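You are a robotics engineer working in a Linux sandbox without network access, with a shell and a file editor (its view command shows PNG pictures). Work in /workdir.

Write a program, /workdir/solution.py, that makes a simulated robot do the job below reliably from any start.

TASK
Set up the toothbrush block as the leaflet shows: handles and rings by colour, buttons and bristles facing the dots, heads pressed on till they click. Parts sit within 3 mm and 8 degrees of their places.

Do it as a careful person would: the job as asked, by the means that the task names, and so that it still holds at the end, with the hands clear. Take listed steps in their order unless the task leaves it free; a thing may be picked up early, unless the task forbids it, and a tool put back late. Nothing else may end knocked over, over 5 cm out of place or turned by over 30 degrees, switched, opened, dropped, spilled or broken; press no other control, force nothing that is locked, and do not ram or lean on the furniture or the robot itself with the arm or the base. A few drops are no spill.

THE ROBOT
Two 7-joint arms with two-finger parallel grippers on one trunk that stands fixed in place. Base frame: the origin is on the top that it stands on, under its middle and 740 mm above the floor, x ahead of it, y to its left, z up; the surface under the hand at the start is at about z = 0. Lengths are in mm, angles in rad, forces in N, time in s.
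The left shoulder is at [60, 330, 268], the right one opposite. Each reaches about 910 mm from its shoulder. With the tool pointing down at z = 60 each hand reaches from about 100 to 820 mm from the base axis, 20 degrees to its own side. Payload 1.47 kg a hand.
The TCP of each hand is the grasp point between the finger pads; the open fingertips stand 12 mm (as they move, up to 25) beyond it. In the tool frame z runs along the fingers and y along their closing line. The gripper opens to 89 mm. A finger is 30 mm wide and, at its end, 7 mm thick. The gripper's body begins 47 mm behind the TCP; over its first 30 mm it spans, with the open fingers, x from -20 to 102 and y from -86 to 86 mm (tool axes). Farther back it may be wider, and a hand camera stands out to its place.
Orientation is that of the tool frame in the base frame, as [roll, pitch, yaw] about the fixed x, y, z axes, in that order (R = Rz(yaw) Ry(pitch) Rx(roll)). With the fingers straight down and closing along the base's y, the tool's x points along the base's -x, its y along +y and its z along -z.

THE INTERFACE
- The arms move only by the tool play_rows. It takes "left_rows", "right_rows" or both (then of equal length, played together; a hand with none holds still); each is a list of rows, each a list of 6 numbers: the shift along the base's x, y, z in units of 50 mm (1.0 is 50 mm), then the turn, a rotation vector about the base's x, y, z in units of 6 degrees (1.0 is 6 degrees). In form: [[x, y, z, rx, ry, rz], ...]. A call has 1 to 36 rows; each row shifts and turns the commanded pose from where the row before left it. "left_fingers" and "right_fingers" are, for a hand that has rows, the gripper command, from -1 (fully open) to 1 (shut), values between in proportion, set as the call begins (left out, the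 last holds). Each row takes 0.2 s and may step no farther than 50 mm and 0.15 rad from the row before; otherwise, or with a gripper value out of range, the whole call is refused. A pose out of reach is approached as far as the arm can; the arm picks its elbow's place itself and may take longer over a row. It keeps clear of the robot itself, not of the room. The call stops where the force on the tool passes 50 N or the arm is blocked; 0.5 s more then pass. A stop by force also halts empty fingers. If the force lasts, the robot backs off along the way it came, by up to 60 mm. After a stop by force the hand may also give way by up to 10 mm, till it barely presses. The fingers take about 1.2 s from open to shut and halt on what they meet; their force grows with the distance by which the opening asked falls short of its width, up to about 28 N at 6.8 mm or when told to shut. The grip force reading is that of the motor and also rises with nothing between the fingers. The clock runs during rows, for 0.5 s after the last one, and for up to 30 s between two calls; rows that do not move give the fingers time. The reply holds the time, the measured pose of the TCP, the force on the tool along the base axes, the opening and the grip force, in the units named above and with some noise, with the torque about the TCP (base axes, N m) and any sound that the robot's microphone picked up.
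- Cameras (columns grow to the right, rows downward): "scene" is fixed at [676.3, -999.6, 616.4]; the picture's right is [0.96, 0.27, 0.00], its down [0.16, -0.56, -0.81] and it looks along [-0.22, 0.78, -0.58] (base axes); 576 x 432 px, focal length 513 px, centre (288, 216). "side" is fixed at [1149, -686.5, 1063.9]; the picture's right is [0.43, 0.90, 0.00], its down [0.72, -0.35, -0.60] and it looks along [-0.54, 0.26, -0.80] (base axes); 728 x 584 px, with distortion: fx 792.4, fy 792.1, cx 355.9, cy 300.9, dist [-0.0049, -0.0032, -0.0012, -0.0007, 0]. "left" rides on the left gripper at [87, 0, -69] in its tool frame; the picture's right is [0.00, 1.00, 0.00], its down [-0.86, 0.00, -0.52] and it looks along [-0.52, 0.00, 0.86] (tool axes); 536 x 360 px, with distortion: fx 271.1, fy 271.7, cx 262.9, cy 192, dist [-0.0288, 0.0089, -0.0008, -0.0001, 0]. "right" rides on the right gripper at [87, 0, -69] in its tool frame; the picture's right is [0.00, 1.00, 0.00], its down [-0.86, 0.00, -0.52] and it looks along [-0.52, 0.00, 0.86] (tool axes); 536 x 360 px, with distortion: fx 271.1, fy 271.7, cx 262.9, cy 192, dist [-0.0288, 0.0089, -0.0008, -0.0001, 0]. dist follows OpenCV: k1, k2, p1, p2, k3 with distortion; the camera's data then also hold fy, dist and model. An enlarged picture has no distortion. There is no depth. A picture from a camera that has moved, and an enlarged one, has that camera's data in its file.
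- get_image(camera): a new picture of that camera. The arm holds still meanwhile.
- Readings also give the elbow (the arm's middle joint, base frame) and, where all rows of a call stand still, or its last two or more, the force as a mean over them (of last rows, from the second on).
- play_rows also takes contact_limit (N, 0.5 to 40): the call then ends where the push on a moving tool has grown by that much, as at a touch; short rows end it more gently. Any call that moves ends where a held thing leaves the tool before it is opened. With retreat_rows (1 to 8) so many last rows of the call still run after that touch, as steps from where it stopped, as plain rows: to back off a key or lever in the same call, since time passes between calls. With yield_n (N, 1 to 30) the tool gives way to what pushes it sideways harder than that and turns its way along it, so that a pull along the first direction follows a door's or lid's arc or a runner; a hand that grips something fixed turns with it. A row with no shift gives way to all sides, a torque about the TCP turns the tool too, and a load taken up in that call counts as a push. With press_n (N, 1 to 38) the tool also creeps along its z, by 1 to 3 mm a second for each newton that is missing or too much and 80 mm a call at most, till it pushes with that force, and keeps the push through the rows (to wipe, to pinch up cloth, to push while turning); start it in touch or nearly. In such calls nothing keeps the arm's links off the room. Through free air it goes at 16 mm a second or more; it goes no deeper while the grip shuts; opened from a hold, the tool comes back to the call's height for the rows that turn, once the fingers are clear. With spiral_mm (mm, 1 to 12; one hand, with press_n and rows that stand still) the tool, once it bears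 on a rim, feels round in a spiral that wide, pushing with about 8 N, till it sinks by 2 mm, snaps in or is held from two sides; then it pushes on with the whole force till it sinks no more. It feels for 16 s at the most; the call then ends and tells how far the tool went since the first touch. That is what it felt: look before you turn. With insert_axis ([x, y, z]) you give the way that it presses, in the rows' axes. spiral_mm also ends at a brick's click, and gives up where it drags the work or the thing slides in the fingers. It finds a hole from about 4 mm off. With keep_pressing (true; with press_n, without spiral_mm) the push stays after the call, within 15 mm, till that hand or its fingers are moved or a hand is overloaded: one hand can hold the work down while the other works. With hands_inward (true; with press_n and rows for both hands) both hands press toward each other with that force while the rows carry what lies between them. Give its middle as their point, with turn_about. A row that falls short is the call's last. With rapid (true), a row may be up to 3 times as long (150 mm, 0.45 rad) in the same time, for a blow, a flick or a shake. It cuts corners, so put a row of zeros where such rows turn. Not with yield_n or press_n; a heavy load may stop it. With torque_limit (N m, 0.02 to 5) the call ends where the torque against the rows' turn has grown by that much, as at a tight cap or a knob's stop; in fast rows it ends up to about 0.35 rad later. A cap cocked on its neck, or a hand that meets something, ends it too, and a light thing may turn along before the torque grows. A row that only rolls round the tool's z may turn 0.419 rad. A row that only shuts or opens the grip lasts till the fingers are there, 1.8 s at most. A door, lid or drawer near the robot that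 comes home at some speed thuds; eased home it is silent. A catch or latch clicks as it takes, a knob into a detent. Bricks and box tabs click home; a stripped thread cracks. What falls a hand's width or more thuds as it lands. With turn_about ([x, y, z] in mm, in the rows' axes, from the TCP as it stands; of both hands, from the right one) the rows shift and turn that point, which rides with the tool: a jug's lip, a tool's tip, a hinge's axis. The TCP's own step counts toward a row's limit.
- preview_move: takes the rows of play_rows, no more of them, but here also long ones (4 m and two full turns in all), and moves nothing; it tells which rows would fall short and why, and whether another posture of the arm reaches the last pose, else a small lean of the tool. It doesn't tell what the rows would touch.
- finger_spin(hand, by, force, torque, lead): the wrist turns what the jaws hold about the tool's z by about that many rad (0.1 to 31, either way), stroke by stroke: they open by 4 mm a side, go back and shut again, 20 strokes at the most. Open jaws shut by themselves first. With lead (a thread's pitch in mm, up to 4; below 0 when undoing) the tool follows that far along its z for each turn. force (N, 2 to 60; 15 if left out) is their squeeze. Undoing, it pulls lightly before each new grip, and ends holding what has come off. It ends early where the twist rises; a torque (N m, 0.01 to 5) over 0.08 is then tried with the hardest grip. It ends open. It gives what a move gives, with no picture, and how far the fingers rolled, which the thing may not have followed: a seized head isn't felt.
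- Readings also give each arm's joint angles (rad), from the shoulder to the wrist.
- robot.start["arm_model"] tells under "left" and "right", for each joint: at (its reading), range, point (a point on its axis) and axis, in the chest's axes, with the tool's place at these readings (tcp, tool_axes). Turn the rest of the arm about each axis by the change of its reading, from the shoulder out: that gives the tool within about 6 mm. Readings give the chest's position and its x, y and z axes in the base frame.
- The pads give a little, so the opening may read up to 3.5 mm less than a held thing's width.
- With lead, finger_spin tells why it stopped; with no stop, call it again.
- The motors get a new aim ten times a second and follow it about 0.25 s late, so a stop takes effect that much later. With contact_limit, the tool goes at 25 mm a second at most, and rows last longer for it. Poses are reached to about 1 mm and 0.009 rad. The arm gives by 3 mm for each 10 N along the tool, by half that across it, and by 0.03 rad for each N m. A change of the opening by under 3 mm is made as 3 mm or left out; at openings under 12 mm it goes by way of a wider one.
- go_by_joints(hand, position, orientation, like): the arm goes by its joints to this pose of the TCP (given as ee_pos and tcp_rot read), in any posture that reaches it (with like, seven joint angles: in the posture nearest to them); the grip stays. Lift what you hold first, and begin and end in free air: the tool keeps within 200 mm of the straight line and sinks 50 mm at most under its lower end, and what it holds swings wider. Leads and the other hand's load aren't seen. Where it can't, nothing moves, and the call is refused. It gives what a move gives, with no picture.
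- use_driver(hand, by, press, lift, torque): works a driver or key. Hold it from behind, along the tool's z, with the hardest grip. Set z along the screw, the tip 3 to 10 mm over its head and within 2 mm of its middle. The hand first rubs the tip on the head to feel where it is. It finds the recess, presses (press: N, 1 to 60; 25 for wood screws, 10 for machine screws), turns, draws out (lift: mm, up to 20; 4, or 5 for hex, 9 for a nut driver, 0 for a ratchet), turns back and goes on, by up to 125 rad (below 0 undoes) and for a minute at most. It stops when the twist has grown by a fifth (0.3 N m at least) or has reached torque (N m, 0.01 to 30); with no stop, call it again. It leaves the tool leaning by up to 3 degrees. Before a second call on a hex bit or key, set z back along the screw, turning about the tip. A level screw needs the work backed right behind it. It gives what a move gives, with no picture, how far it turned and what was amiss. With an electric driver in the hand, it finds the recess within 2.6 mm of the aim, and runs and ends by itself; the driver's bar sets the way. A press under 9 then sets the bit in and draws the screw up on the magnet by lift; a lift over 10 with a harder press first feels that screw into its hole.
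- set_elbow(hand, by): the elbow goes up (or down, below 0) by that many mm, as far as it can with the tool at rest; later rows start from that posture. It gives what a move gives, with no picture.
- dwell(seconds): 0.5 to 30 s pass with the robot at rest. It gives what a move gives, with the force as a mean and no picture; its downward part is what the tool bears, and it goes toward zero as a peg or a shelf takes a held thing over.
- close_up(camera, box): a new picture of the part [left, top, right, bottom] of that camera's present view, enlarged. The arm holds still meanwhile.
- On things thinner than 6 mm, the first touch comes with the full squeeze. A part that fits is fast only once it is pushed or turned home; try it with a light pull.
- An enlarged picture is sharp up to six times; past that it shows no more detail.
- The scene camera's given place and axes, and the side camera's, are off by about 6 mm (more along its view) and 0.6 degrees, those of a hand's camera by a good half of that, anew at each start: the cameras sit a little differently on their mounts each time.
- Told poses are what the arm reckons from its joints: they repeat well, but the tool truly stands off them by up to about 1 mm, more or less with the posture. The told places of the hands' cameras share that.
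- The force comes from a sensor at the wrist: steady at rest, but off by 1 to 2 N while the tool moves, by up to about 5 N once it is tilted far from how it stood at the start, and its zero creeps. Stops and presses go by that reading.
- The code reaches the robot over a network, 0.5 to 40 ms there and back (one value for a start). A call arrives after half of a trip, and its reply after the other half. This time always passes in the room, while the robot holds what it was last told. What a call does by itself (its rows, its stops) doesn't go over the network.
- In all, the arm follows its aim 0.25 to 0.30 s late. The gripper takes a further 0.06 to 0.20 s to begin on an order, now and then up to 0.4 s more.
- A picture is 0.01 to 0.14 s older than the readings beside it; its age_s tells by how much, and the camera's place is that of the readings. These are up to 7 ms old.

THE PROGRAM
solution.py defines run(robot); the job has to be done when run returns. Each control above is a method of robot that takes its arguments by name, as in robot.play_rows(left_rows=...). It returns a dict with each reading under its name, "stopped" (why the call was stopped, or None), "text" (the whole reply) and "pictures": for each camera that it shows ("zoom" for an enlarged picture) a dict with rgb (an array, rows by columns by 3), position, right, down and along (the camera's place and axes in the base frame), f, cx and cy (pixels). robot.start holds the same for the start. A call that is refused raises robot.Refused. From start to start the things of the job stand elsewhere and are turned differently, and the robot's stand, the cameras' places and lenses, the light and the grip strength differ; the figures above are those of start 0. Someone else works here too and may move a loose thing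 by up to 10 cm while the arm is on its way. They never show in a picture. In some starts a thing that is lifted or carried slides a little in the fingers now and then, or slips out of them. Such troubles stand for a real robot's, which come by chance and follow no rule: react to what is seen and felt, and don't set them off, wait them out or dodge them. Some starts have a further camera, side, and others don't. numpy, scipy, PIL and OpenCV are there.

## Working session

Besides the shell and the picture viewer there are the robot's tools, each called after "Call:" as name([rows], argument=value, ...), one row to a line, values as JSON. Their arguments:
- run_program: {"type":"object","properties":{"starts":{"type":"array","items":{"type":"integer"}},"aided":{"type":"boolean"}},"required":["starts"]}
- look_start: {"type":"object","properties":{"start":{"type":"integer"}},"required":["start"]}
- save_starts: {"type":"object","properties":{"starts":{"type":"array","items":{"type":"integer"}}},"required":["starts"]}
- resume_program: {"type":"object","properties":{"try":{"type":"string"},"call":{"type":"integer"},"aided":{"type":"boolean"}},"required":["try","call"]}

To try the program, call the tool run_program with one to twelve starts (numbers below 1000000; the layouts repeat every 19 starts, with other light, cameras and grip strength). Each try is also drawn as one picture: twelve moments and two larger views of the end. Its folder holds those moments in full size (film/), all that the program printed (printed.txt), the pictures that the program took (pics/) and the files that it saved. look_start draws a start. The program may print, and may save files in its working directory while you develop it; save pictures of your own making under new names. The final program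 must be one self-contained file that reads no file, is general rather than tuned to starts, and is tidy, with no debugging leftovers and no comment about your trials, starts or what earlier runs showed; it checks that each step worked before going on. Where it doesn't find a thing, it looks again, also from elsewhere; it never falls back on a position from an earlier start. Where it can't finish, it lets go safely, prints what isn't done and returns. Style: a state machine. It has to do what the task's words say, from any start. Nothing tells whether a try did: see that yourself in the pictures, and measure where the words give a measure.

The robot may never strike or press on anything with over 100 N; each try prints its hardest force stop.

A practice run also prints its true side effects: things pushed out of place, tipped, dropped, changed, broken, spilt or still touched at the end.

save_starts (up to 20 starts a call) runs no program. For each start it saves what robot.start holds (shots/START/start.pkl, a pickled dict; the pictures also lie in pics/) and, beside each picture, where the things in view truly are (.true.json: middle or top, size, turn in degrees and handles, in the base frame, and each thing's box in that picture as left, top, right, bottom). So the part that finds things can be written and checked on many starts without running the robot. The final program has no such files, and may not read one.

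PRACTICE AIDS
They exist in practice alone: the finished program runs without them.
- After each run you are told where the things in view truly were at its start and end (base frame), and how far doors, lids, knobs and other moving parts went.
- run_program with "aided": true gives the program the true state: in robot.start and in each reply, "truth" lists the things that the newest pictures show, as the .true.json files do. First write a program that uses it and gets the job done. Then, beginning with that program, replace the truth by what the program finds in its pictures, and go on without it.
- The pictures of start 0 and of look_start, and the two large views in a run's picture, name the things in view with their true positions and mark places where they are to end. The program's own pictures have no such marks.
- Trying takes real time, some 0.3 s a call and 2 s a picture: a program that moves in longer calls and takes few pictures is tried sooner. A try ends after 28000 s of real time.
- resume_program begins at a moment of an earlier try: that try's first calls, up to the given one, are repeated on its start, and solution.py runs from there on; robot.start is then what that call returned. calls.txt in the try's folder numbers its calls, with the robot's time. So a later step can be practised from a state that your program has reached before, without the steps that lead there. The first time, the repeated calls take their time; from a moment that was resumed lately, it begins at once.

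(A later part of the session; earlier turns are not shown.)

```bash
cd /workdir && cat src/d_motion.py src/e_eyes.py
```

```text
# --------------------------------------------------------------------------- moving the arms

CRUISE = 180.0      # fingers and loads pass over loose things at this height


class Arm:
    """One arm: its readings, and the calls that move it."""

    def __init__(self, robot, name):
        self.robot, self.name = robot, name
        chest = frame(robot.start["chest position"])
        chest[:3, :3] = np.array(robot.start["chest axes"]).T
        self.chain = Chain(robot.start["arm_model"][name], chest)
        self.mount = np.eye(4)      # the camera's true pose in its told one
        self.calibrated = False
        self.load = None            # the thing in the fingers
        self.load_pose = None       # its pose in the tool frame
        self.load_width = 0.0       # the opening at which it was taken
        self.read(robot.start)
        self.rest = self.joints     # the posture in which it waits for the other arm

    def read(self, reply):
        self.reply = reply
        turn = Rotation.from_euler("xyz", reply[self.name + "_tcp_rot"]).as_rotvec()
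        self.pose = frame(reply[self.name + "_ee_pos"], turn)
        self.joints = np.array(reply[self.name + "_joint angles"])
        self.opening = reply[self.name + "_grip_width"]
        if self.load and self.opening < max(self.load_width - 8, 1):
            raise Lost(self.unload())

    def take(self, part, load_pose):
        self.load, self.load_pose, self.load_width = part, load_pose, self.opening
        part.last_seen, part.lifted = part.pose, True

    def unload(self):
        part, self.load = self.load, None
        part.pose = self.pose @ self.load_pose
        return part

    def load_foot(self):
        return (self.pose @ self.load_pose)[:3, 3]

    def heard(self, sound):
        return sound in self.reply.get("heard", "")

    def play(self, rows, **options):
        """Plays rows of shifts and turns; tells whether the call was stopped."""
        rows = np.array(rows, float) / np.repeat([50, 6 * DEG], 3)
        self.read(self.robot.play_rows(**{self.name + "_rows": rows.tolist()}, **options))
        return self.reply["stopped"] is not None

    def shift(self, by, turn=(0, 0, 0), step=20.0, **options):
        count = int(np.clip(np.ceil(max(length(by) / step, length(turn) / 0.08)), 1, 36))
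        return self.play([np.hstack([by, turn]) / count] * count, **options)

    def move(self, goal, **options):
        """Goes straight to a pose.  A turn too small for the arm to make is left out."""
        turn = turn_between(self.pose, goal)
        return self.shift(goal[:3, 3] - self.pose[:3, 3], turn * (length(turn) > 0.011), **options)

    def glide(self, goal, **options):
        if self.move(goal, **options) or length(goal[:3, 3] - self.pose[:3, 3]) > 4:
            raise Setback(f"the {self.name} hand did not get to its goal ({self.reply['stopped']})")

    def home_in(self, point, goal, within):
        """Nudges the tool till a point of its frame lies at the goal."""
        for _ in range(5):
            miss = goal - apply(self.pose, point)
            if length(miss) < within:
                break
            self.shift(miss * (1.0 if length(miss) > 1.5 else 0.7))

    def fingers(self, opening):
        order = float(np.clip(1 - 2 * opening / FULL_OPENING, -1, 1))
        self.play([np.zeros(6)], **{self.name + "_fingers": order})

    def swing(self, joints):
        """Goes by the joints, in legs so short that the tool stays near a straight line."""
        legs = int(np.ceil(max(np.abs(joints - self.joints)[:6].max(), 0.01) / 0.9))
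        for posture in np.linspace(self.joints, joints, legs + 1)[1:]:
            pose = self.chain.forward(posture)[0][0]
            self.read(self.robot.go_by_joints(
                hand=self.name, position=pose[:3, 3].tolist(), like=posture.tolist(),
                orientation=Rotation.from_matrix(pose[:3, :3]).as_euler("xyz").tolist()))
            if self.reply["stopped"]:
                raise Setback(f"the {self.name} arm was stopped on its way ({self.reply['stopped']})")

    def folded(self, bearing, wrist=0.0):
        """The posture with the hand drawn in, at that angle of the first joint."""
        azimuth = bearing * np.sign(self.chain.axes[0, 2])
        place = self.chain.shoulder * (1, 1, 0) + (230 * np.cos(azimuth), 230 * np.sin(azimuth), 540)
        joints = self.chain.solve(shifted(tool_down(azimuth), place)[None])[0][0]
        joints[6] = wrist
        return joints

    def postures(self, poses, seed=None):
        """Postures for poses, and which are usable: not stretched, the camera off the forearm."""
        joints, sound = self.chain.solve(poses, seed)
        return joints, sound & (joints[:, 3] > 0.68) & (joints[:, 5] < 2.35) & (np.abs(joints[:, 4]) < 2.2)

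    def link_balls(self, joints):
        """Spheres (n, m, 4) round upper arm, forearm and wrist."""
        points = self.chain.forward(joints)[1]
        shoulder, elbow, wrist = points[:, 1], points[:, 3], points[:, 4]
        middles = [(shoulder + elbow) / 2, elbow] + [elbow + part * (wrist - elbow) for part in (0.25, 0.5, 0.75, 1)]
        radii = np.broadcast_to(np.array([100.0, 100, 90, 80, 75, 75])[:, None], (len(points), 6, 1))
        return np.concatenate([np.stack(middles, 1), radii], 2)

    def column(self):
        return post(68, 0, 330, *self.chain.shoulder[:2])

    def solids(self, joints):
        """The whole arm in a posture, as the other arm has to keep off it."""
        tool = self.chain.forward(joints)[0][0]
        hand = [box((-58, 45), (-90, 90), (-290, 26)), box((45, 115), (-18, 18), (-130, -62))]
        return ([self.column(), post(118, 150, 345, *self.chain.shoulder[:2])] + [solid.at(tool) for solid in hand]
                + [Solid(frame(ball[:3]), (0, 0, 0), pad=ball[3]) for ball in self.link_balls(joints)[0]])


def carried(poses, balls):
    """Spheres (m, 4) of a moving frame, at each of its poses (n, 4, 4)."""
    middles = balls[:, :3] @ np.swapaxes(poses[:, :3, :3], 1, 2) + poses[:, None, :3, 3]
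    return np.concatenate([middles, np.broadcast_to(balls[:, 3:], (*middles.shape[:2], 1))], 2)


def gaps(balls, solids):
    """The least gap between each set of spheres (n, m, 4) and the solids, up to 50 mm."""
    least = np.full(len(balls), 50.0)
    middles = balls[..., :3].mean(1)
    reach = (length(balls[..., :3] - middles[:, None]) + balls[..., 3]).max(1, initial=0)
    for solid in solids:
        near = np.flatnonzero(solid.distance(middles) - reach < least)
        if len(near):
            least[near] = np.minimum(least[near], (solid.distance(balls[near, :, :3]) - balls[near, :, 3]).min(1))
    return least


class Room:
    """Everything that an arm has to keep off, and the ways round it."""

    BEARINGS = circle(1, 0, 24)

    def __init__(self, arms, things):
        self.arms, self.things = arms, things
        self.limits = np.full(len(self.BEARINGS), np.inf)

    def other(self, arm):
        return self.arms[1 - self.arms.index(arm)]

    def fence(self, leaflet):
        """A wall may stand right behind the leaflet: the arms go no farther that way than it or their own sweep."""
        taken = np.vstack([apply(leaflet.pose, rectangle((-210, 210), (-96, 96), 0, 96))]
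                          + [circle(235, 0, 24, *arm.chain.shoulder[:2]) for arm in self.arms])
        behind = self.BEARINGS @ leaflet.pose[:3, 1] > np.cos(25 * DEG)
        self.limits = np.where(behind, (taken @ self.BEARINGS.T).max(0), np.inf)

    def solids(self, arm, without=(), now=False):
        """What an arm has to keep off: now, or once the other arm has gone to rest."""
        other = self.other(arm)
        return (POLE + [arm.column()] + other.solids(other.joints if now else other.rest)
                + [solid for thing in self.things if thing not in without for solid in thing.solids()])

    def obstacles(self, arm, now=False):
        """What a travelling arm has to keep off, with the things that it cannot be sure of."""
        ghosts = [solid for thing in self.things if thing.pose is None for solid in thing.ghost]
        return self.solids(arm, [arm.load], now) + ghosts

    def clearance(self, arm, joints, hand, solids):
        """The least gap that the arm, with the spheres of its hand, keeps in each posture."""
        sets = carried(arm.chain.forward(joints)[0], hand), arm.link_balls(joints)
        ends = np.concatenate([sets[0][:, ::3], sets[1]], 1)
        to_wall = (self.limits - ends[..., :3] @ self.BEARINGS.T - ends[..., 3:]).min((1, 2), initial=50)
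        apart = [solid for solid in solids if length((solid.pose[:3, 3] - arm.chain.shoulder)[:2]) > 1]
        return np.minimum(np.minimum(gaps(sets[0], solids), gaps(sets[1], apart)), to_wall + 15)

    def hand_balls(self, arm):
        balls = [BODY_BALLS, finger_balls(arm.opening)]
        if arm.load:
            balls.append(carried(arm.load_pose[None], arm.load.kind.balls())[0])
        return np.vstack(balls)

    def stations(self, arm, tools):
        """Postures for tool poses, and which of them the arm can take up with room to spare."""
        postures, usable = arm.postures(tools)
        usable[usable] = self.clearance(arm, postures[usable], self.hand_balls(arm), self.obstacles(arm)) > 22
        return postures, usable

    def route(self, arm, goal):
        """The shortest clear way to a posture, high over the loose things, as a list of postures; or None."""
        hand, ends = self.hand_balls(arm), np.array([arm.joints, goal])
        solids = self.obstacles(arm, now=True) + [box((-2000, 2000), (-2000, 2000), (-100, CRUISE - 20))]
        detours = [up * UP + aside for up in (60, 140, 240) for aside in [np.zeros(3), *circle(100, 0, 6)]]
        stops = []
        for joints in np.linspace(*ends, 3):
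            pose = arm.chain.forward(joints)[0][0]
            postures, usable = arm.postures(np.array([shifted(pose, detour) for detour in detours]), joints)
            stops += [*postures[usable], arm.folded(joints[0], joints[6]), arm.folded(joints[0])]
        stops = np.vstack([ends, np.array(stops)[self.clearance(arm, np.array(stops), hand, solids) > 18]])
        at_ends = self.clearance(arm, ends, hand, solids)

        @functools.cache
        def free(a, b):
            line = np.linspace(stops[a], stops[b], 3 + int(np.abs(stops[a] - stops[b]).max() / 0.04))
            allowed = np.minimum(18, (at_ends - 2 + 20 * np.abs(line[:, None] - ends)[..., :6].max(2)).min(1))
            return np.all(self.clearance(arm, line, hand, solids) > allowed)

        efforts = 0.3 + length(stops[:, None, :6] - stops[:, :6])
        while (onward := dijkstra(efforts.T, indices=1, return_predecessors=True)[1])[0] >= 0:
            way = [0]
            while way[-1] != 1 and free(way[-1], onward[way[-1]]):
                way.append(onward[way[-1]])
            if way[-1] == 1:
                return stops[way[1:]]
            efforts[way[-1], onward[way[-1]]] = np.inf
        return None

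    def follow(self, arm, goal):
        """Takes an arm to a posture; tells whether there was a way."""
        route = self.route(arm, goal) if np.abs(goal - arm.joints).max() > 0.02 else []
        try:
            for joints in [] if route is None else route:
                arm.swing(joints)
        except arm.robot.Refused:
            return False
        return route is not None

    def travel(self, arm, *goals):
        """Takes an arm to the first of the postures that it can get to, once the other has gone to rest."""
        other = self.other(arm)
        if np.abs(other.rest - other.joints).max() > 0.15 and not self.follow(other, other.rest):
            if not (self.follow(arm, arm.rest) and self.follow(other, other.rest)):
                raise Setback("the arms stand in each other's way")
        if not any(self.follow(arm, goal) for goal in goals):
            raise Setback(f"the {arm.name} arm finds no clear way")

    def choose_rests(self):
        """Each arm is to wait folded, turned as far from the things as it can."""
        places = np.array([thing.pose[:3, 3] for thing in self.things
                           if thing.pose is not None and thing.kind is not LEAFLET] + [np.zeros(3)])
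        for arm in self.arms:
            best = -np.inf
            for way in (-1, 1):
                bearings = np.arange(arm.joints[0], way * 2.4, way * 0.1)
                postures = np.array([arm.folded(bearing) for bearing in [arm.joints[0], *bearings]])
                clear = self.clearance(arm, postures, self.hand_balls(arm), self.solids(arm)) > 20
                for joints in postures[np.logical_and.accumulate(clear)]:
                    spare = length((arm.chain.forward(joints)[0][0, :3, 3] - places)[:, :2]).min()
                    if min(spare, 340) > best:
                        best, arm.rest = min(spare, 340), joints


# --------------------------------------------------------------------------- looking

def in_sight(tools, points, blockers, opening):
    """Which of the points (m, 3) a hand's camera sees from each tool pose (n, 4, 4)."""
    local = (points - tools[:, None, :3, 3]) @ tools[:, :3, :3]
    x, y, z = np.moveaxis(apply(inverse(LENS), local), -1, 0)
    seen = (np.abs(x) < 0.88 * z) & (np.abs(y) < 0.56 * z)
    for solid in finger_solids(opening):
        seen &= ~solid.hides(LENS[:3, 3], local)
    for solid in blockers:
        rows, columns = np.nonzero(seen)
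        seen[rows, columns] = ~solid.hides((tools @ LENS)[rows, :3, 3], points[columns])
    return seen


class Eyes:
    """Takes the hands' cameras to where they see the things, and measures the things."""

    def __init__(self, robot, room):
        self.robot, self.room = robot, room

    def fixed(self):
        cameras = [camera for camera in self.robot.start["pictures"] if camera not in HANDS]
        return [View(self.robot.get_image(camera=camera)["pictures"][camera]) for camera in cameras]

    def wide(self, arm):
        time.sleep(0.3)
        return View(self.robot.get_image(camera=arm.name)["pictures"][arm.name], arm.mount, arm.opening)

    def zoom(self, arm, points, margin):
        """An enlarged picture of the points, with a margin in mm round them."""
        picture = self.robot.start["pictures"][arm.name]
        size = np.array(picture["rgb"].shape[1::-1])
        seen = apply(inverse(arm.pose @ LENS @ arm.mount), points)
        pixels = picture["f"] * np.vstack([(seen[:, :2] + side) / np.maximum(seen[:, 2:], 20) for side in (-margin, margin)])
        pixels = np.clip(pixels + (picture["cx"], picture["cy"]), 0, size)
        half = size / 2 * np.clip((np.ptp(pixels, axis=0) / size).max(), 1 / 6, 0.95)
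        middle = np.clip((pixels.min(0) + pixels.max(0)) / 2, half, size - half)
        time.sleep(0.3)
        reply = self.robot.close_up(camera=arm.name, box=np.hstack([middle - half, middle + half]).tolist())
        return View(reply["pictures"]["zoom"], arm.mount, arm.opening)

    def face(self, arm, thing, earlier=(), toward=(), elevation=55 * DEG):
        """Takes a camera to where it sees a thing, from another side than the earlier views or from a given one."""
        middle, tools, costs = thing.middle(), [], []
        sides = np.array([azimuth_of(view.eye - middle) for view in earlier])
        for azimuth, steep, height, aside in itertools.product(
                np.arange(0, 360, 15) * DEG, np.array([33, 45, 56, 68]) * DEG, (280, 350, 430), (0, -0.55, 0.55)):
            eye = middle + (height - middle[2]) * (UP + np.array([np.cos(azimuth), np.sin(azimuth), 0]) / np.tan(steep))
            tool = tool_down(azimuth + aside)
            tools.append(shifted(tool, eye - apply(tool, LENS[:3, 3])))
            costs.append(length(eye - middle) / 200 + 1.5 * abs(steep - elevation) + 0.5 * abs(aside)
                         + 3 * min((wrapped(azimuth - side) ** 2 for side in toward), default=0)
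                         + np.sum(np.maximum(2.0 - np.abs(wrapped(azimuth - sides)), 0) ** 2))
        tools, solids = np.array(tools), self.room.solids(arm, [thing, arm.load])
        costs = np.array(costs) + 6 * (1 - in_sight(tools, thing.corners(), solids, arm.opening).mean(1))
        self.go_to_cheapest(arm, *self.room.stations(arm, tools), costs)

    def go_to_cheapest(self, arm, postures, usable, costs):
        costs = costs + 0.1 * length(postures - arm.joints)
        self.room.travel(arm, *postures[usable][np.argsort(costs[usable])][:8])

    def calibrate(self, arm, block):
        """Finds how a hand's camera sits on its mount, from views of the block from several sides."""
        views, blockers = [], self.room.solids(arm, [block])
        for _ in range(4):
            self.face(arm, block, views, elevation=68 * DEG)
            views.append(self.zoom(arm, block.corners(), 15 if views else 45))
            seen = fit(block, block.pose, views[-1:], blockers, reach=35, slacks=(4, 3, 2))
            if seen.painted < 0.45:
                raise Lost(block)
            block.pose = seen.pose
        poses = [fit(block, block.pose, [view], blockers, ANY_WAY, reach=20, slacks=(3, 2, 1.4, 1, 0.7, 0.5)).pose
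                 for view in views]
        lines = [Outline(block, pose, view, blockers, 60) for pose, view in zip(poses, views)]

        def misses(values):
            found = [values[:6] / (40, 40, 40, 0.07, 0.07, 0.07)]
            for pose, line in zip(poses, lines):
                line.view.pose = line.view.told @ frame(values[:3], values[3:6])
                points = apply(upright(*values[6:8], 0, values[8]) @ inverse(pose), line.points)
                found.append((line.view.project(points) - line.pixels).ravel() / line.scale / 30)
            return np.hstack(found)

        best = least_squares(misses, [*np.zeros(6), *block.pose[:2, 3], yaw_of(block.pose)], x_scale="jac")
        if np.sqrt(np.mean(best.fun[6:] ** 2)) * 30 > 1.2:
            raise Setback("the views of the block do not agree")
        arm.mount, arm.calibrated = frame(best.x[:3], best.x[3:6]), True
        block.pose = upright(*best.x[6:8], 0, best.x[8])

    def spot_large(self, thing, views):
        """Finds the leaflet or the block in whole pictures."""
        stances = [pose for pose in standing(thing.kind) if thing.kind is BLOCK or pose[0, 1] > -0.2]
        blockers = [solid for other in self.room.things for solid in other.solids()]
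        fits = [fit(thing, pose, [view], reach=12, slacks=(6, 4, 3, 2))
                for view in views for _, pose in search(thing, view, stances, blockers)]
        fits = [seen for seen in fits if seen.share > 0.45 and seen.worth > 1.36]
        if fits:
            thing.pose = max(fits, key=lambda seen: seen.worth + 0.5 * seen.share).pose

    def spot_parts(self, arm, view, alike, stances):
        """Looks for parts that look alike in a whole picture, and makes sure of each in an enlarged one."""
        wanted = [part for part in alike if part.pose is None]
        kind, blockers, fits = alike[0].kind, self.room.solids(arm), []
        for _, pose in search(alike[0], view, stances, blockers, 4) if wanted else ():
            lying = kind is RING or tilt_of(pose) > 0
            close = self.zoom(arm, apply(pose, kind.corners), 14)
            seen = recognise(alike[0], pose, [close], blockers, TIPPING if lying else ON_TABLE)
            if seen.share > 0.6 and seen.worth > (1.38 if lying else 1.2):
                fits.append(seen)
            if sum(seen.worth > 1.55 for seen in fits) == len(wanted):
                break
        for seen in sorted(fits, key=lambda seen: -seen.worth):
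            middle = apply(seen.pose, UP * kind.height / 2)
            if wanted and all(solid.distance(middle) > 2 for solid in self.room.solids(arm)):
                wanted[0].pose = seen.pose
                self.unmask(wanted.pop(0))

    def unmask(self, part):
        """What was taken for a smaller part inside this one is only a piece of it."""
        for other in self.room.things:
            if other.base and other.pose is not None and not other.done and other.kind.height < part.kind.height:
                if any(solid.distance(other.middle()) < 0 for solid in part.solids()):
                    other.pose = None

    def spot_rack(self, arm, rack, heads):
        """The rack runs on from the two heads on its first pegs, one way or the other."""
        ends = [head.pose[:3, 3] for head in heads]
        if abs(length(ends[1] - ends[0]) - 50) < 6:
            guesses = [upright(*a[:2], 0, azimuth_of(b - a)) for a, b in (ends, ends[::-1])]
            self.face(arm, heads[0], toward=yaw_of(guesses[0]) + np.array([-0.5, 0.5]) * np.pi, elevation=68 * DEG)
            view, blockers = self.wide(arm), self.room.solids(arm)
            rack.pose = max((fit(rack, guess, [view], blockers, reach=0) for guess in guesses), key=lambda seen: seen.sharp).pose

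    def measure(self, arm, thing):
        """The pose of a part as seen from two sides or more."""
        blockers, expected, views = self.room.solids(arm, [thing]), [thing.pose], []
        flats = yaw_of(thing.pose) + np.arange(45, 360, 90) * DEG if thing.kind is TUBE else ()
        self.face(arm, thing, toward=[yaw_of(thing.pose) - np.pi / 2] if thing.kind is HANDLE else flats)
        while len(views) < 5:
            views.append(self.zoom(arm, np.vstack([thing.corners(), apply(expected[0], thing.kind.corners)]), 16))
            seen = recognise(thing, thing.pose, views, blockers, ANY_WAY if views[1:] else TIPPING,
                             4 if views[2:] else 16, expected)
            if seen.worth < 0.8:
                break
            thing.pose = seen.pose
            if len(views) > 1 and seen.weakest > 0.52 or len(views) > 2 and seen.sharp > 0.55:
                return self.seek_button(arm, thing, views, blockers) if thing.kind is HANDLE else seen.pose
            self.face(arm, thing, views, flats)
        raise Lost(thing)

    def seek_button(self, arm, handle, views, blockers):
        """Looks at a handle from further sides till one view faces its button; gives the pose that it shows."""
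        sightings = [find_button(handle, view, blockers) for view in views]
        while True:
            clearness, pose = max(sightings, key=lambda sighting: sighting[0])
            if clearness > 0.72 or len(views) > 5:
                return pose
            self.face(arm, handle, views, [azimuth_of(-pose[:3, 1])] if clearness > 0.25 else (), 40 * DEG)
            views.append(self.zoom(arm, handle.corners(), 16))
            sightings.append(find_button(handle, views[-1], blockers))

    def touch_up(self, arm, thing):
        """Corrects a thing's place from where the camera is now."""
        view = self.zoom(arm, thing.corners(), 10)
        seen = fit(thing, thing.pose, [view], self.room.solids(arm, [thing]), ON_TABLE[:2], 6)
        if seen.share > 0.4:
            if seen.worth < 0.85 or length(seen.pose[:3, 3] - thing.pose[:3, 3]) > 5:
                raise Lost(thing)
            thing.pose = seen.pose

    def see_load(self, arm, base, mouth, felt):
        """Finds how a held part sits in the fingers and, in the same picture, where its base is."""
        part = arm.load
        part.pose = arm.pose @ arm.load_pose
        views = [self.zoom(arm, np.array([part.pose[:3, 3], mouth, mouth - 25 * UP]), 2 * part.kind.radius)]
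        if part.kind is not RING:
            views.append(self.zoom(arm, np.vstack([part.corners(), mouth]), 12))
        seen = fit_held(part, views, self.room.solids(arm, [part, base]), felt)
        if seen.sharp > 0.3:
            part.pose, arm.load_pose = seen.pose, inverse(arm.pose) @ seen.pose
        if base:
            rings = [thing for thing in self.room.things if thing.kind is RING and thing.base is base and thing.done]
            top = rings[0] if rings else base
            seen = fit(top, top.pose, views, self.room.solids(arm, [top, base]), ON_TABLE[:2] / 10, 4)
            if seen.share > 0.15 and seen.sharp < 0.3:
                raise Lost(top)
            if seen.share > 0.08:
                top.pose, base.pose = seen.pose, shifted(base.pose, (seen.pose - base.pose)[:3, 3] * (1, 1, 0))

    def confirm(self, arm, thing):
        """Makes sure that a thing still is where it was; looks from up to three sides."""
        blockers, views = self.room.solids(arm, [thing]), []
        in_view = in_sight(arm.pose[None], thing.corners(), blockers, arm.opening).mean() >= 0.5
        for _ in range(3):
            if views or not in_view or length((arm.pose @ LENS)[:3, 3] - thing.middle()) > 450:
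                self.face(arm, thing, views)
            views.append(self.zoom(arm, thing.corners(), 12))
            seen = fit(thing, thing.pose, views, blockers, reach=4)
            found = seen.worth > 1.05 or len(views) > 1 and seen.weakest > 0.52
            if found and not (thing.done and length((seen.pose - thing.pose)[:3, 3]) > 2.8):
                return
        raise Lost(thing)

    def lookouts(self, near):
        """Goes from one place to the next that shows most of the table not yet seen; yields the arm that looks."""
        cells = grid(900, 60) + 15 * UP
        shoulders = np.array([arm.chain.shoulder for arm in self.room.arms])
        cells = cells[(cells[:, 0] > -70) & (length(cells[:, None, :2] - shoulders[:, :2]).min(1) < 800)]
        wanted = np.exp(-length(cells - near) / 250)
        for _ in range(14):
            offers = []
            for arm in self.room.arms:
                places = np.vstack([circle(radius, 340, count, *arm.chain.shoulder[:2])
                                    for radius, count in ((250, 10), (390, 14), (530, 18))])
                tools = np.array([shifted(tool_down(azimuth), place) for place in places[places[:, 0] > 40]
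                                  for azimuth in np.arange(0, 360, 45) * DEG])
                postures, usable = self.room.stations(arm, tools)
                clear = ramp(length(cells - (tools @ LENS)[:, None, :3, 3]), 800, 520) * usable[:, None]
                clear[usable] *= in_sight(tools[usable], cells, self.room.solids(arm), arm.opening)
                offers.append(((clear @ wanted).max() * (1 if arm.calibrated else 0.4), arm, postures, usable, clear))
            gain, arm, postures, usable, clear = max(offers, key=lambda offer: offer[0])
            self.go_to_cheapest(arm, postures, usable, -5 * clear @ wanted / gain)
            wanted *= 1 - 0.85 * clear[np.argmin(length(postures - arm.joints))]
            yield arm
```

```bash
cd /workdir && cat src/f_plan.py
```

```text
# --------------------------------------------------------------------------- planning grips

@dataclass
class Plan:
    cost: float
    arm: Arm
    hold: Hold
    grip: np.ndarray        # the tool's pose in the part's frame
    over_part: np.ndarray   # the postures from which the hand goes straight down
    over_goal: np.ndarray
    base: Thing             # None where the part is only set down on the table, to be taken anew
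    seat: np.ndarray        # the part's goal in the frame of that base

    @property
    def goal(self):
        return self.base.pose @ self.seat if self.base else self.seat


LIFT_OFF = 20.0
AZIMUTHS = np.arange(0, 360, 10) * DEG
ROLLS = np.arange(-40, 41, 10) * DEG
LEANS = np.array([0, 12, -12, 24, -24, 35, -35, 45, -45, 55, -55]) * DEG
MOST_LEAN = 58 * DEG


class Planner:
    """Chooses grips that leave room for the hand both where a part is and where it goes."""

    def __init__(self, room):
        self.room = room
        self.failed = []    # plans that did not work; like ones are put last

    def descents(self, arm, tools, opening, rise, floor, watched, without, beside=(), slant=0.0):
        """What it costs to go down to each tool pose, and the postures to start from.

        The fingers have to stay over the floor, and the camera should see the watched points.
        The fingers may enclose the solids named as beside them.  With a slant, the way comes
        from the side to which the hand leans, and only its last part is straight down.
        """
        def on_the_way(poses, height):
            return shifted(poses, height * UP - slant * max(height - LIFT_OFF, 0) * unit(poses[:, :3, 2] * (1, 1, 0)))

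        solids, fingers = self.room.solids(arm, without), finger_balls(opening)
        taller = [solid for solid in solids if solid.pose[2, 3] + np.abs(solid.pose[2, :3]) @ solid.half > floor + 1]
        tips, body = carried(tools, fingers), carried(tools, BODY_BALLS)
        spare = np.where((tips[..., 2] - tips[..., 3]).min(1) > floor + 0.9, 50.0, 0.0)
        spare = np.minimum.reduce([spare, (body[..., 2] - body[..., 3]).min(1), 10 * gaps(body, beside)])
        for height in np.cumsum([0, 6, 7, 8, 10, 12, 14, 16, 18, 20, 22, 24, 26]):
            if not (still := spare > 1).any():
                break
            poses = on_the_way(tools[still], min(height, rise))
            spare[still] = np.minimum.reduce([spare[still], gaps(carried(poses, fingers), taller),
                                              gaps(carried(poses, BODY_BALLS), taller) - 2])
        costs, postures, still = np.full(len(tools), np.inf), np.zeros((len(tools), 7)), spare > 1
        if still.any():
            low, usable = arm.postures(tools[still])
            high = low
            for height in np.linspace(0, rise, 5):
                high, also = arm.postures(on_the_way(tools[still], height), high)
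                usable &= self.room.clearance(arm, high, BODY_BALLS, taller) > 3
            usable &= also & (np.abs(high - low).max(1) < 1.2)
            strain = 2 * np.maximum(np.abs(low[:, 6]) - 2.2, 0) + 2 * np.maximum(0.95 - high[:, 3], 0) + 0.05 * np.abs(low[:, 6])
            unseen = 1 - in_sight(raised(tools[still], 30), watched, taller, opening).mean(1)
            tried = sum(np.exp(-2 * length(high - posture) ** 2) for plan in self.failed if plan.arm is arm
                        for posture in (plan.over_part, plan.over_goal))
            costs[still] = np.where(usable, 10 / np.minimum(spare[still], 25) + strain + 2 * unseen + tried + 4 * np.abs(tools[still, 2, 1]), np.inf)
            postures[still] = high
        return costs, postures

    def stack(self, base):
        """A part, with the others that stand on the same axis."""
        return [thing for thing in self.room.things if thing.base and thing.pose is not None
                and base.kind is not BLOCK and length((thing.pose - base.pose)[:2, 3]) < 10]

    def picks(self, arm, part, most_lean=np.pi):
        """Ways to take a part, the plainest first: a cost, the hold, the grips' lean and azimuths, the descents."""
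        tilt, floor = tilt_of(part.pose), part.lowest(part.pose)
        slants = [0.0, 0.6] if part.corners()[:, 2].max() < 40 else [0.0]
        if np.sin(tilt) < 0.14:
            fans = [(AZIMUTHS, np.pi * round(tilt / np.pi))]
        else:
            fans = [(azimuth_of(side * part.pose[2, :3]) + ROLLS, -side * tilt) for side in (1, -1)]
        choices = itertools.product(enumerate(part.kind.holds), LEANS, fans)
        choices = [(0.4 * rank + 1.5 * (abs(lean) + abs(lean + own)) + lean ** 2 + (lean + own) ** 2, hold, wrapped(lean + own), azimuths)
                   for (rank, hold), lean, (azimuths, own) in choices]
        for cost, hold, lean, azimuths in sorted(choices, key=lambda choice: choice[0]):
            if hold.side is not None:
                azimuths = azimuths[np.abs(wrapped(azimuths - hold.side, np.pi)) < 5.01 * DEG]
            for slant in slants if len(azimuths) and abs(lean) <= most_lean else ():
                costs, postures = self.descents(
                    arm, part.pose @ hold.grips(azimuths, lean), hold.opening, max(CRUISE - floor, 45),
                    floor, part.corners(), self.stack(part), part.solids(), slant)
                if np.isfinite(costs).any():
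                    yield cost, hold, lean, azimuths, costs + 3 * slant, postures

    def to_seat(self, arm, part):
        """The best plan that takes a part straight to its place, or None."""
        seat, best = raised(part.seat, CLICK_TRAVEL * (part.kind is HEAD)), None
        goal = part.base.pose @ seat
        mouth = apply(goal, circle(part.kind.solids[0].half[0], part.kind.lead, 8))
        for cost, hold, lean, azimuths, pick_costs, over_part in self.picks(arm, part, MOST_LEAN):
            if best and best.cost < cost + 0.8:
                break
            others = azimuths[0] + AZIMUTHS
            costs, over_goal = self.descents(arm, goal @ hold.grips(others, lean), hold.opening,
                                             max(CRUISE - goal[2, 3], part.kind.lead + 30), goal[2, 3], mouth,
                                             [part, *self.stack(part.base)])
            turns = others - azimuths[:, None]
            alike = np.abs(wrapped(turns, part.kind.period or 10 * DEG)) < DEG
            total = np.where(alike, cost + pick_costs[:, None] + costs, np.inf)
            i, j = np.unravel_index(total.argmin(), total.shape)
            if total[i, j] < (best.cost if best else np.inf):
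                best = Plan(total[i, j], arm, hold, hold.grips(azimuths, lean)[i], over_part[i], over_goal[j],
                            part.base, spun(seat, turns[i, j]))
        return best

    def to_table(self, arm, part, spots):
        """A plan that sets a part down at one of the spots, upright or so that it can be righted, or None."""
        picks = sorted(itertools.islice(self.picks(arm, part), 40), key=lambda pick: pick[0] + pick[4].min())
        tilts = np.array([0, 20, 40] if part.kind is RING else [0, 90] if tilt_of(part.pose) > 1 else [0]) * DEG
        useless = set()
        for tilt, (cost, hold, lean, azimuths, pick_costs, over_part), spot in itertools.product(tilts, picks, spots):
            if abs(abs(lean) - tilt) > MOST_LEAN:
                continue
            i = pick_costs.argmin()
            grip = hold.grips(azimuths, lean)[i]
            goals = np.array([tool_down(azimuth, lean - np.sign(lean) * tilt) for azimuth in AZIMUTHS]) @ inverse(grip)
            middles = goals[:, :3, 3] + goals[:, :3, 2] * part.kind.height / 2
            goals = shifted(goals, (spot - middles) * (1, 1, 0) - UP * part.lowest(goals[0]))
            costs, over_goal = self.descents(arm, goals @ grip, hold.opening, CRUISE, 0, spot[None], [part])
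            for j in np.argsort(costs)[:np.isfinite(costs).sum()]:
                if (lie := (*spot, j // 3, lean > 0)) in useless:
                    continue
                if tilt < 1 or any(self.picks(arm, replace(part, pose=goals[j]), 40 * DEG)):
                    return Plan(cost + pick_costs[i] + costs[j] + 5, arm, hold, grip, over_part[i], over_goal[j],
                                None, goals[j])
                useless.add(lie)
        return None

    def free_spots(self, part, block, leaflet):
        """Clear places on the table to both sides of the block, in easy reach of the arm that is nearer to it."""
        arm = min(self.room.arms, key=lambda arm: length(block.middle() - arm.chain.shoulder))
        along = [(x, y, 0) for x in range(-330, 331, 30) for y in range(-120, 121, 30)]
        spots = apply(upright(*block.pose[:2, 3], 8, yaw_of(leaflet.pose)), along)
        room = np.min([solid.distance(spots) for solid in self.room.solids(arm, [part])], 0)
        reach = length((spots - arm.chain.shoulder)[:, :2])
        worth = np.minimum(room, 95) - 0.1 * length(spots - part.middle()) - np.maximum(np.abs(reach - 420) - 150, 0)
        chosen = []
        for spot in spots[room > 40][np.argsort(-worth[room > 40])]:
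            if all(length(spot - other) > 80 for other in chosen):
                chosen.append(spot)
        return chosen[:4]

    def to_press(self, arm, head):
        """The tool's pose with its palm on a head that is home, and the posture over it."""
        top = apply(head.goal(), UP * (HEAD.height - PALM))
        tools = np.array([shifted(tool_down(azimuth), top) for azimuth in AZIMUTHS])
        costs, postures = self.descents(arm, tools, PRESS_OPENING, 115, BLOCK_TOP, head.corners(), self.stack(head.base))
        if not np.isfinite(costs).any():
            raise Setback("there is no room to press the head on")
        return tools[costs.argmin()], postures[costs.argmin()]

    def to_drag(self, arm, part):
        """The tool's pose with its shut fingers on a low part, the posture over it, and the way into the open."""
        ways, solids = circle(20, 0, 16), self.room.solids(arm, [part])
        room = [gaps(carried(np.array([shifted(part.pose, share * way) for way in ways]), part.kind.balls()), solids)
                for share in (0.3, 1, 2)]
        way = ways[np.sum(room, 0).argmax()]
        top = part.middle() + UP * (part.middle()[2] - part.lowest(part.pose))
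        choices = [(azimuth, lean, offset) for azimuth in AZIMUTHS for lean in LEANS[:9]
                   for offset in ([14 * np.sign(lean)] if lean else (0, 8, -8))]
        tools = np.array([shifted(tool_down(azimuth, lean), top) @ frame((offset, 0, -fingertips(0)))
                          for azimuth, lean, offset in choices])
        costs, postures = self.descents(arm, tools, 0, CRUISE, 0, part.corners(), [part])
        costs += [4 * abs(lean) + 2 * abs(np.sin(azimuth - azimuth_of(way))) for azimuth, lean, _ in choices]
        if not np.isfinite(costs).any():
            raise Setback(f"there is no way to get at the {part.name}")
        return tools[costs.argmin()], postures[costs.argmin()], way
```

```bash
cd /workdir && cat src/g_job.py; cat t38.py; cat x_cfg.py
```

```text
# --------------------------------------------------------------------------- the job

SHOULDER, COLLAR_TOP, CLICK_TRAVEL, COVER_FOOT = 132.0, 137.5, 13.5, 35.0
PRESS_OPENING = 44.0
MOST_TURN = 30 * DEG
MOST_ATTEMPTS = 14      # for one part
MOST_SETBACKS = 30


class State(enum.Enum):
    ORIENT = "orient"
    SURVEY = "survey"
    MEASURE = "measure"
    PLAN = "make_plan"
    PICK = "pick"
    PLACE = "place"
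    PRESS = "press"
    TURN = "turn"
    DRAG = "drag"
    REVIEW = "review"
    RECOVER = "recover"
    FINISH = "finish"
    END = None


class Job:
    """The state machine.  Each state is a method that returns the next state, or raises a Setback."""

    def __init__(self, robot):
        self.robot = robot
        self.leaflet, self.block, self.rack = Thing("leaflet", LEAFLET), Thing("block", BLOCK), Thing("rack", RACK)
        holes = {name: frame((x, 0, HOLE_FLOOR)) for name, (x, _) in HOLES.items()}
        handles = [Thing(f"{colour} handle", HANDLE, colour, self.block, holes[colour]) for colour in ("teal", "pink")]
        rings = [Thing(f"{on.colour} ring", RING, on.colour, on, frame(UP * SHOULDER)) for on in handles]
        self.heads = [Thing(f"{on.colour} brush's head", HEAD, "", on, frame(UP * COLLAR_TOP)) for on in handles]
        covers = [Thing(f"{on.base.colour} brush's cover", COVER, "", on, frame(UP * COVER_FOOT)) for on in self.heads]
        others = [Thing(name, kind, "", self.block, holes[name]) for name, kind in (("tube", TUBE), ("beaker", BEAKER))]
        self.parts = handles + rings + self.heads + covers + others
        self.arms = [Arm(robot, name) for name in HANDS]
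        self.room = Room(self.arms, [self.leaflet, self.block, self.rack, *self.parts])
        self.eyes, self.planner = Eyes(robot, self.room), Planner(self.room)
        self.part = self.plan = self.arm = None
        self.askew = 0.0        # the turn that the part still needs to be rid of
        self.setbacks = 0

    def run(self):
        state = State.ORIENT
        while state is not State.END:
            try:
                state = getattr(self, state.value)()
            except Exception as trouble:
                print(f"{state.name}: {trouble}")
                state = self.set_back(state, trouble)
        undone = [part.name for part in self.parts if not part.done]
        print("Not done: " + ", ".join(undone) if undone else "The block is set up.")

    def set_back(self, state, trouble):
        """Notes what went wrong in a state, and gives the state to go on with."""
        if isinstance(trouble, Lost):
            self.forget(trouble.thing, refuted=state is State.MEASURE)
        elif self.plan and state in (State.PICK, State.PLACE, State.TURN):
            self.planner.failed.append(self.plan)
        self.setbacks += 1
        if state is State.FINISH:
            return State.END
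        return State.RECOVER if self.setbacks < MOST_SETBACKS else State.FINISH

    def forget(self, thing, refuted=False):
        """Marks a thing as still to be found, and with a part all that was set on it."""
        for part in self.parts:
            if part.base is thing is not self.block and part.pose is not None and part.pose[2, 3] > SHOULDER:
                self.forget(part)
        if thing.pose is not None:
            near = thing.base and thing.base.pose is not None and length((thing.pose - thing.goal())[:2, 3]) < 20
            thing.maybe_seated = thing.done or bool(near) and not refuted
            thing.ghost = thing.solids() if near else ()
            thing.last_seen, thing.pose, thing.done = thing.pose, None, False

    def take_up(self, *things):
        """Chooses the arm that is nearer to the things, with a liking for one whose camera is calibrated."""
        def reach(arm):
            return max(length((thing.middle() - arm.chain.shoulder)[:2]) for thing in things) - 120 * arm.calibrated
        return self.use(min(self.arms, key=reach))

    def use(self, arm):
        self.arm = arm
        if not arm.calibrated:
            self.eyes.calibrate(arm, self.block)
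        return arm

    def orient(self):
        """Raises the hands over all that stands on the table, and finds the leaflet and the block."""
        for arm in self.arms:
            arm.shift(UP * max(350 - arm.pose[2, 3], 2))
            if self.setbacks:
                self.room.follow(arm, np.append(arm.joints[:6], wrapped(arm.joints[6] + 1.8, 5.6)))
        views = self.eyes.fixed() + [self.eyes.wide(arm) for arm in self.arms]
        for thing in (self.leaflet, self.block):
            if thing.pose is None:
                self.eyes.spot_large(thing, views)
            if thing.pose is None:
                raise Setback(f"the {thing.name} is not in sight")
        self.room.fence(self.leaflet)
        self.room.choose_rests()
        for arm in self.arms:
            arm.calibrated = False
        self.reseat()
        self.take_up(self.block)
        self.reseat()
        return State.SURVEY

    def reseat(self):
        """What stands in the block has gone along with it."""
        for part in self.parts:
            if part.done:
                part.pose = part.goal()

    def missing(self):
        """The parts that have to be searched for, the large ones first."""
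        parts = [part for part in self.parts if part.pose is None and not part.maybe_seated]
        return sorted(parts, key=lambda part: (part.kind is HEAD, -part.kind.height))

    def survey(self):
        """Looks all over the table for the parts whose places are not known, first near where they were."""
        if missing := self.missing():
            near = self.block.pose if missing[0].last_seen is None else missing[0].last_seen
            for count, arm in enumerate(self.eyes.lookouts(near[:3, 3] * (1, 1, 0))):
                view = self.eyes.wide(arm)
                for _, alike in itertools.groupby(missing, lambda part: (part.kind, part.colour)):
                    self.look_for(arm, view, list(alike), thoroughly=count >= 3)
                if not (missing := self.missing()):
                    break
            else:
                for part in missing:
                    part.maybe_seated = part.lifted
                self.setbacks += 6
                raise Setback("not found: " + ", ".join(part.name for part in missing))
        if self.rack.pose is None and all(head.pose is not None and not head.attempts for head in self.heads):
            self.eyes.spot_rack(self.take_up(*self.heads), self.rack, self.heads)
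        self.room.choose_rests()
        return State.MEASURE

    def look_for(self, arm, view, alike, thoroughly):
        """A part is expected to stand as it was laid out, unless it has been lifted."""
        kind, lifted = alike[0].kind, any(part.lifted for part in alike)
        usual = RACK_TOP if kind is HEAD and not lifted else 0.0
        if thoroughly or lifted:
            for level in dict.fromkeys((usual, 0.0, RACK_TOP, BLOCK_TOP)):
                self.eyes.spot_parts(arm, view, alike, raised(standing(kind) + fallen(kind), level))
        else:
            self.eyes.spot_parts(arm, view, alike, raised(standing(kind), usual))

    def twist(self, part):
        """How far a part is turned from the way in which the block faces."""
        return wrapped(yaw_of(part.pose) - yaw_of(self.block.pose), part.kind.period) if part.kind.period else 0.0

    def measure(self):
        """Measures the part that the leaflet names next, and decides what it still needs."""
        part = self.part = next((part for part in self.parts if not part.done), None)
        if part is None:
            return State.REVIEW
        if part.maybe_seated:
            part.pose, part.maybe_seated = part.goal(), False
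        pose = self.eyes.measure(self.take_up(part, part.base), part)
        part.pose = settled(part, pose)
        miss = apply(pose - part.goal(), UP * part.kind.height / 2)
        if length(miss[:2]) < 5 and miss[2] < -3.5:
            raise Lost(part)
        self.askew = self.twist(part)
        if part.kind is HEAD and pose[2, 3] > SHOULDER:
            need = self.need_of_head(miss)
        elif length(miss) > 2.8 or tilt_of(pose) > 7 * DEG or abs(self.askew) > MOST_TURN:
            need = State.PLAN
        else:
            need = State.TURN if abs(self.askew) > self.tolerance() else None
        if need:
            part.attempts += 1
            return need if part.attempts <= MOST_ATTEMPTS else State.FINISH
        part.done, self.planner.failed = True, []
        return State.MEASURE

    def need_of_head(self, miss):
        """A head is lined up with its handle before it is pressed home; from then on the two turn as one."""
        head, handle = self.part, self.part.base
        if miss[2] > CLICK_TRAVEL - 2 and tilt_of(head.pose) > 5 * DEG:
            return State.PLAN
        if length(miss[:2]) > 6:
            raise Lost(handle)
        if head.attempts > 1:
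            handle.pose = settled(handle, self.eyes.measure(self.arm, handle))
        head.clicked = head.clicked and miss[2] < 2.8
        twists = np.array([self.twist(head), self.twist(handle)])
        if not head.clicked:
            self.askew = wrapped(twists[0] - twists[1])
            return State.TURN if abs(self.askew) > self.tolerance() else State.PRESS
        self.askew = twists.mean()
        return State.TURN if np.abs(twists).max() > self.tolerance() and abs(self.askew) > 1.5 * DEG else None

    def tolerance(self):
        return min(2.4 + 0.6 * self.part.attempts, 7) * DEG

    def make_plan(self):
        return State.PICK if self.choose_plan() else State.DRAG

    def choose_plan(self):
        """Plans to take the part to its place or, failing that, to where it can be taken better."""
        spots, plans = self.planner.free_spots(self.part, self.block, self.leaflet), []
        for arm in (self.arm, self.room.other(self.arm)):
            if not plans or plans[0].cost > 5:
                plan = self.planner.to_seat(arm, self.part) or self.planner.to_table(arm, self.part, spots)
                plans += [plan] * bool(plan)
        if plans:
            self.plan = min(plans, key=lambda plan: plan.cost + 1.5 * (plan.arm is not self.arm))
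            self.use(self.plan.arm)
        elif self.part.corners()[:, 2].max() > 2 * BLOCK_TOP + 5:
            raise Setback(f"there is no way to take the {self.part.name}")
        return bool(plans)

    def pick(self):
        arm, part = self.arm, self.part
        self.room.travel(arm, self.plan.over_part)
        over = arm.pose
        arm.take(part, self.grasp())
        arm.glide(raised(arm.pose, LIFT_OFF + 4), step=4)
        arm.glide(shifted(arm.pose, (over - arm.pose)[:3, 3]))
        return State.PLACE

    def grasp(self):
        """Goes down by sight and shuts the fingers on the part; gives its pose in the tool frame."""
        arm, part, plan = self.arm, self.part, self.plan
        arm.fingers(plan.hold.opening)
        self.eyes.touch_up(arm, part)
        tips = carried((part.pose @ plan.grip)[None], finger_balls(plan.hold.opening))[0]
        arm.glide(raised(part.pose @ plan.grip, part.corners()[:, 2].max() + 14 - tips[:, 2].min()), contact_limit=10)
        self.eyes.touch_up(arm, part)
        tool = part.pose @ plan.grip
        arm.glide(raised(tool, arm.pose[2, 3] - tool[2, 3]))
        arm.glide(raised(tool, 4), step=3, contact_limit=5)
        arm.home_in(np.zeros(3), tool[:3, 3] + 3 * UP, 0.6)
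        arm.move(raised(tool, -1), step=0.6, contact_limit=3)
        load_pose = inverse(arm.pose) @ part.pose
        arm.fingers(0)
        if abs(arm.opening - plan.hold.width) > 5:
            raise Setback(f"the fingers closed to {arm.opening} mm on the {part.name}")
        return load_pose

    def place(self):
        arm, part, plan = self.arm, self.part, self.plan
        self.room.travel(arm, plan.over_goal)
        if plan.base:
            self.insert()
        else:
            self.set_down(plan.goal)
        if plan.base and part.kind is HEAD:
            self.stick_on()
        self.let_go()
        return State.MEASURE

    def stick_on(self):
        """Pushes a head so far that it holds on its shaft, and stops short of the click."""
        arm, home = self.arm, self.part.goal()[2, 3]
        for limit in (18, 24, 30):
            arm.shift(UP * min(home + 4.5 - arm.load_foot()[2], -1), step=1.2, contact_limit=limit)
            if arm.load_foot()[2] < home + CLICK_TRAVEL - 2:
                return
        raise Setback(f"the {self.part.name} does not go onto its shaft")

    def insert(self):
        """Lines the held part up over its seat by sight and lowers it till it bears."""
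        arm, lead, plan = self.arm, self.part.kind.lead, self.plan
        self.line_up(lead + 25)
        self.line_up(lead + 4)
        for aside in [np.zeros(3), np.zeros(3), *circle(1.2, 0, 5)]:
            over = arm.load_foot()[2] - plan.goal[2, 3]
            arm.home_in(arm.load_pose[:3, 3], plan.goal[:3, 3] + aside + over * UP, 0.35)
            arm.shift(-UP * (over + 7), step=1.0, contact_limit=4)
            if arm.load_foot()[2] - plan.goal[2, 3] < (10 if plan.base is self.block else 3.2):
                return
            arm.shift(2.5 * UP)
            self.eyes.see_load(arm, plan.base, plan.goal[:3, 3] + lead * UP, True)
        raise Setback(f"the {self.part.name} does not go into its seat")

    def line_up(self, height):
        arm, plan = self.arm, self.plan
        arm.glide(raised(plan.goal, height) @ inverse(arm.load_pose), contact_limit=8)
        self.eyes.see_load(arm, plan.base, plan.goal[:3, 3] + self.part.kind.lead * UP, False)

    def set_down(self, goal):
        arm = self.arm
        arm.glide(raised(goal, 30) @ inverse(arm.load_pose), contact_limit=8)
        self.eyes.see_load(arm, None, goal[:3, 3], False)
        arm.move(raised(goal, 8) @ inverse(arm.load_pose), step=3, contact_limit=4)
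        arm.shift(-14 * UP, step=0.8, contact_limit=3)

    def let_go(self):
        """Opens the fingers and lifts the hand clear of what stands below it."""
        arm = self.arm
        if arm.load:
            arm.unload()
        arm.fingers(max(arm.opening, self.plan.hold.opening if self.plan else 0))
        tops = [CRUISE] + [part.corners()[:, 2].max() + 25 for part in self.parts if part.pose is not None]
        tips = carried(arm.pose[None], finger_balls(arm.opening))[0]
        if (rise := max(tops) + 6 - tips[:, 2].min()) > 0:
            arm.shift(UP * min(rise, 25), step=4)
            arm.shift(UP * max(rise - 25, 1))
        arm.fingers(FULL_OPENING)

    def press(self):
        """Pushes a head down with the palm, harder each time, till it clicks."""
        arm, head = self.arm, self.part
        home, over = self.planner.to_press(arm, head)
        self.room.travel(arm, over)
        arm.fingers(PRESS_OPENING)
        self.eyes.touch_up(arm, head)
        home[:2, 3] = head.pose[:2, 3]
        arm.glide(raised(home, arm.pose[2, 3] - home[2, 3]))
        arm.glide(raised(home, CLICK_TRAVEL + 8), contact_limit=6)
        for force in (12, 20, 27, 33, 38, 38):
            arm.shift(-UP * (arm.pose[2, 3] - home[2, 3] + 2), step=1.2, contact_limit=3)
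            already_home = arm.pose[2, 3] - home[2, 3] < 1.5
            arm.play(np.zeros((8, 6)), press_n=force)
            head.clicked = arm.heard("snap") or already_home and force > 30
            if head.clicked:
                arm.play(np.zeros((3, 6)), press_n=15)
            arm.shift(3 * UP)
            arm.home_in(np.zeros(3), np.append(home[:2, 3], arm.pose[2, 3]), 0.5)
            if head.clicked:
                break
        else:
            raise Setback(f"the {head.name} does not click")
        head.pose = raised(head.pose, (head.goal() - head.pose)[2, 3])
        self.let_go()
        return State.MEASURE

    def turn(self):
        """Turns a part in its seat.  A head that has not clicked is borne down on, so that its handle stays put."""
        self.choose_plan()
        arm, part = self.arm, self.part
        self.room.travel(arm, self.plan.over_part)
        self.grasp()
        bearing = {"press_n": 9} if part.kind is HEAD and not part.clicked else {}
        axis = (part.pose - arm.pose)[:3, 3].tolist()
        if bearing:
            arm.play(np.zeros((6, 6)), **bearing)
        arm.shift(np.zeros(3), -UP * np.clip(self.askew, -MOST_TURN, MOST_TURN), turn_about=axis, **bearing)
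        self.let_go()
        return State.MEASURE

    def drag(self):
        """Draws a low part out into the open, with the tips of the shut fingers on its top."""
        arm, part = self.arm, self.part
        tool, over, way = self.planner.to_drag(arm, part)
        self.room.travel(arm, over)
        arm.fingers(0)
        arm.glide(raised(tool, 8), contact_limit=5)
        arm.shift(-14 * UP, step=0.6, contact_limit=3)
        arm.shift(-1.5 * UP)
        arm.shift(way, step=2, contact_limit=12)
        arm.shift(10 * UP, step=2)
        part.pose, part.lifted, self.plan = shifted(part.pose, 0.75 * way), True, None
        self.let_go()
        return State.MEASURE

    def review(self):
        """Makes sure that every thing still is where it was last measured.  A brush is judged by its top."""
        self.eyes.confirm(self.take_up(self.block), self.block)
        vouched = []
        for part in reversed(self.parts):
            if part.pose is not None and part not in vouched:
                vouched += self.planner.stack(part)
                try:
                    self.eyes.confirm(self.take_up(part), part)
                except Lost:
                    self.forget(part)
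                    self.setbacks += 1
            elif part.maybe_seated and part.base.pose is not None:
                vouched += self.planner.stack(part.base)
        finished = all(part.done for part in self.parts) or self.setbacks > MOST_SETBACKS
        return State.FINISH if finished else State.SURVEY

    def recover(self):
        """Puts back what the hand still holds, gets it clear and takes stock."""
        if self.arm is not None:
            if self.arm.load:
                self.put_back()
            self.let_go()
        oriented = self.block.pose is not None and any(arm.calibrated for arm in self.arms)
        return State.REVIEW if oriented else State.ORIENT

    def put_back(self):
        """Sets the held part down where it was taken or, failing that, straight below the hand."""
        arm = self.arm
        try:
            arm.fingers(0)
            arm.shift(UP * max(CRUISE + 60 - arm.load.lowest(arm.pose @ arm.load_pose), 1))
            self.room.travel(arm, self.plan.over_part)
            self.set_down(arm.load.last_seen)
        except Setback:
            if not arm.load:
                raise
            arm.shift(-UP * arm.load.lowest(arm.pose @ arm.load_pose), step=5, contact_limit=4)

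    def finish(self):
        self.recover()
        return State.END


def run(robot):
    Job(robot).run()
from dev import *
E=[]
for r in sorted(glob.glob('runs/030_*')+glob.glob('runs/029_*')+glob.glob('runs/033_start52')):
    try: L=load(r[5:])
    except Exception: continue
    E+=[L[i] for i in finals(L) if L[i]['name']=='tube' and L[i]['by']=='measure' and L[i]['truth']['centre'][2]<70]
pickle.dump([(e['out'],[v.__dict__|{'fingers':[f.__dict__ for f in v.fingers]} for v in e['views']],[b.__dict__ for b in e['blockers']],e['truth']) for e in E],open('o38.pkl','wb'))
ims=[]
for e in E[:3]:
    for v in e['views'][:2]:
        f=fit(e['thing'],e['out'],[v],e['blockers'],ANY_WAY,0); l,=outlines(e['thing'],f.pose,[v],e['blockers']); h=l.hits()
        p=l.pixels.mean(0); sc=400/(np.ptp(l.pixels,axis=0).max()+30)
        im=cv2.warpAffine(v.rgb,np.array([[sc,0,200-p[0]*sc],[0,sc,200-p[1]*sc]]),(400,400),flags=cv2.INTER_CUBIC)
        for q,b,k in zip(l.pixels,l.bounding,h):
            if b: cv2.circle(im,tuple((((q-p)*sc+200)*8).round().astype(int).tolist()),8,(0,0,255) if k>.5 else (255,0,0),-1,cv2.LINE_AA,3)
        cv2.putText(im,'%.2f'%f.sharp,(2,12),0,.5,(0,0,0),1); ims.append(im)
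print(len(E)); vcat([hcat(ims[:3]),hcat(ims[3:])],'pics/m.png')
SEED=0; DROPS={i:1 for i in range(10)}; ONLY=[]; CAP=4500
```

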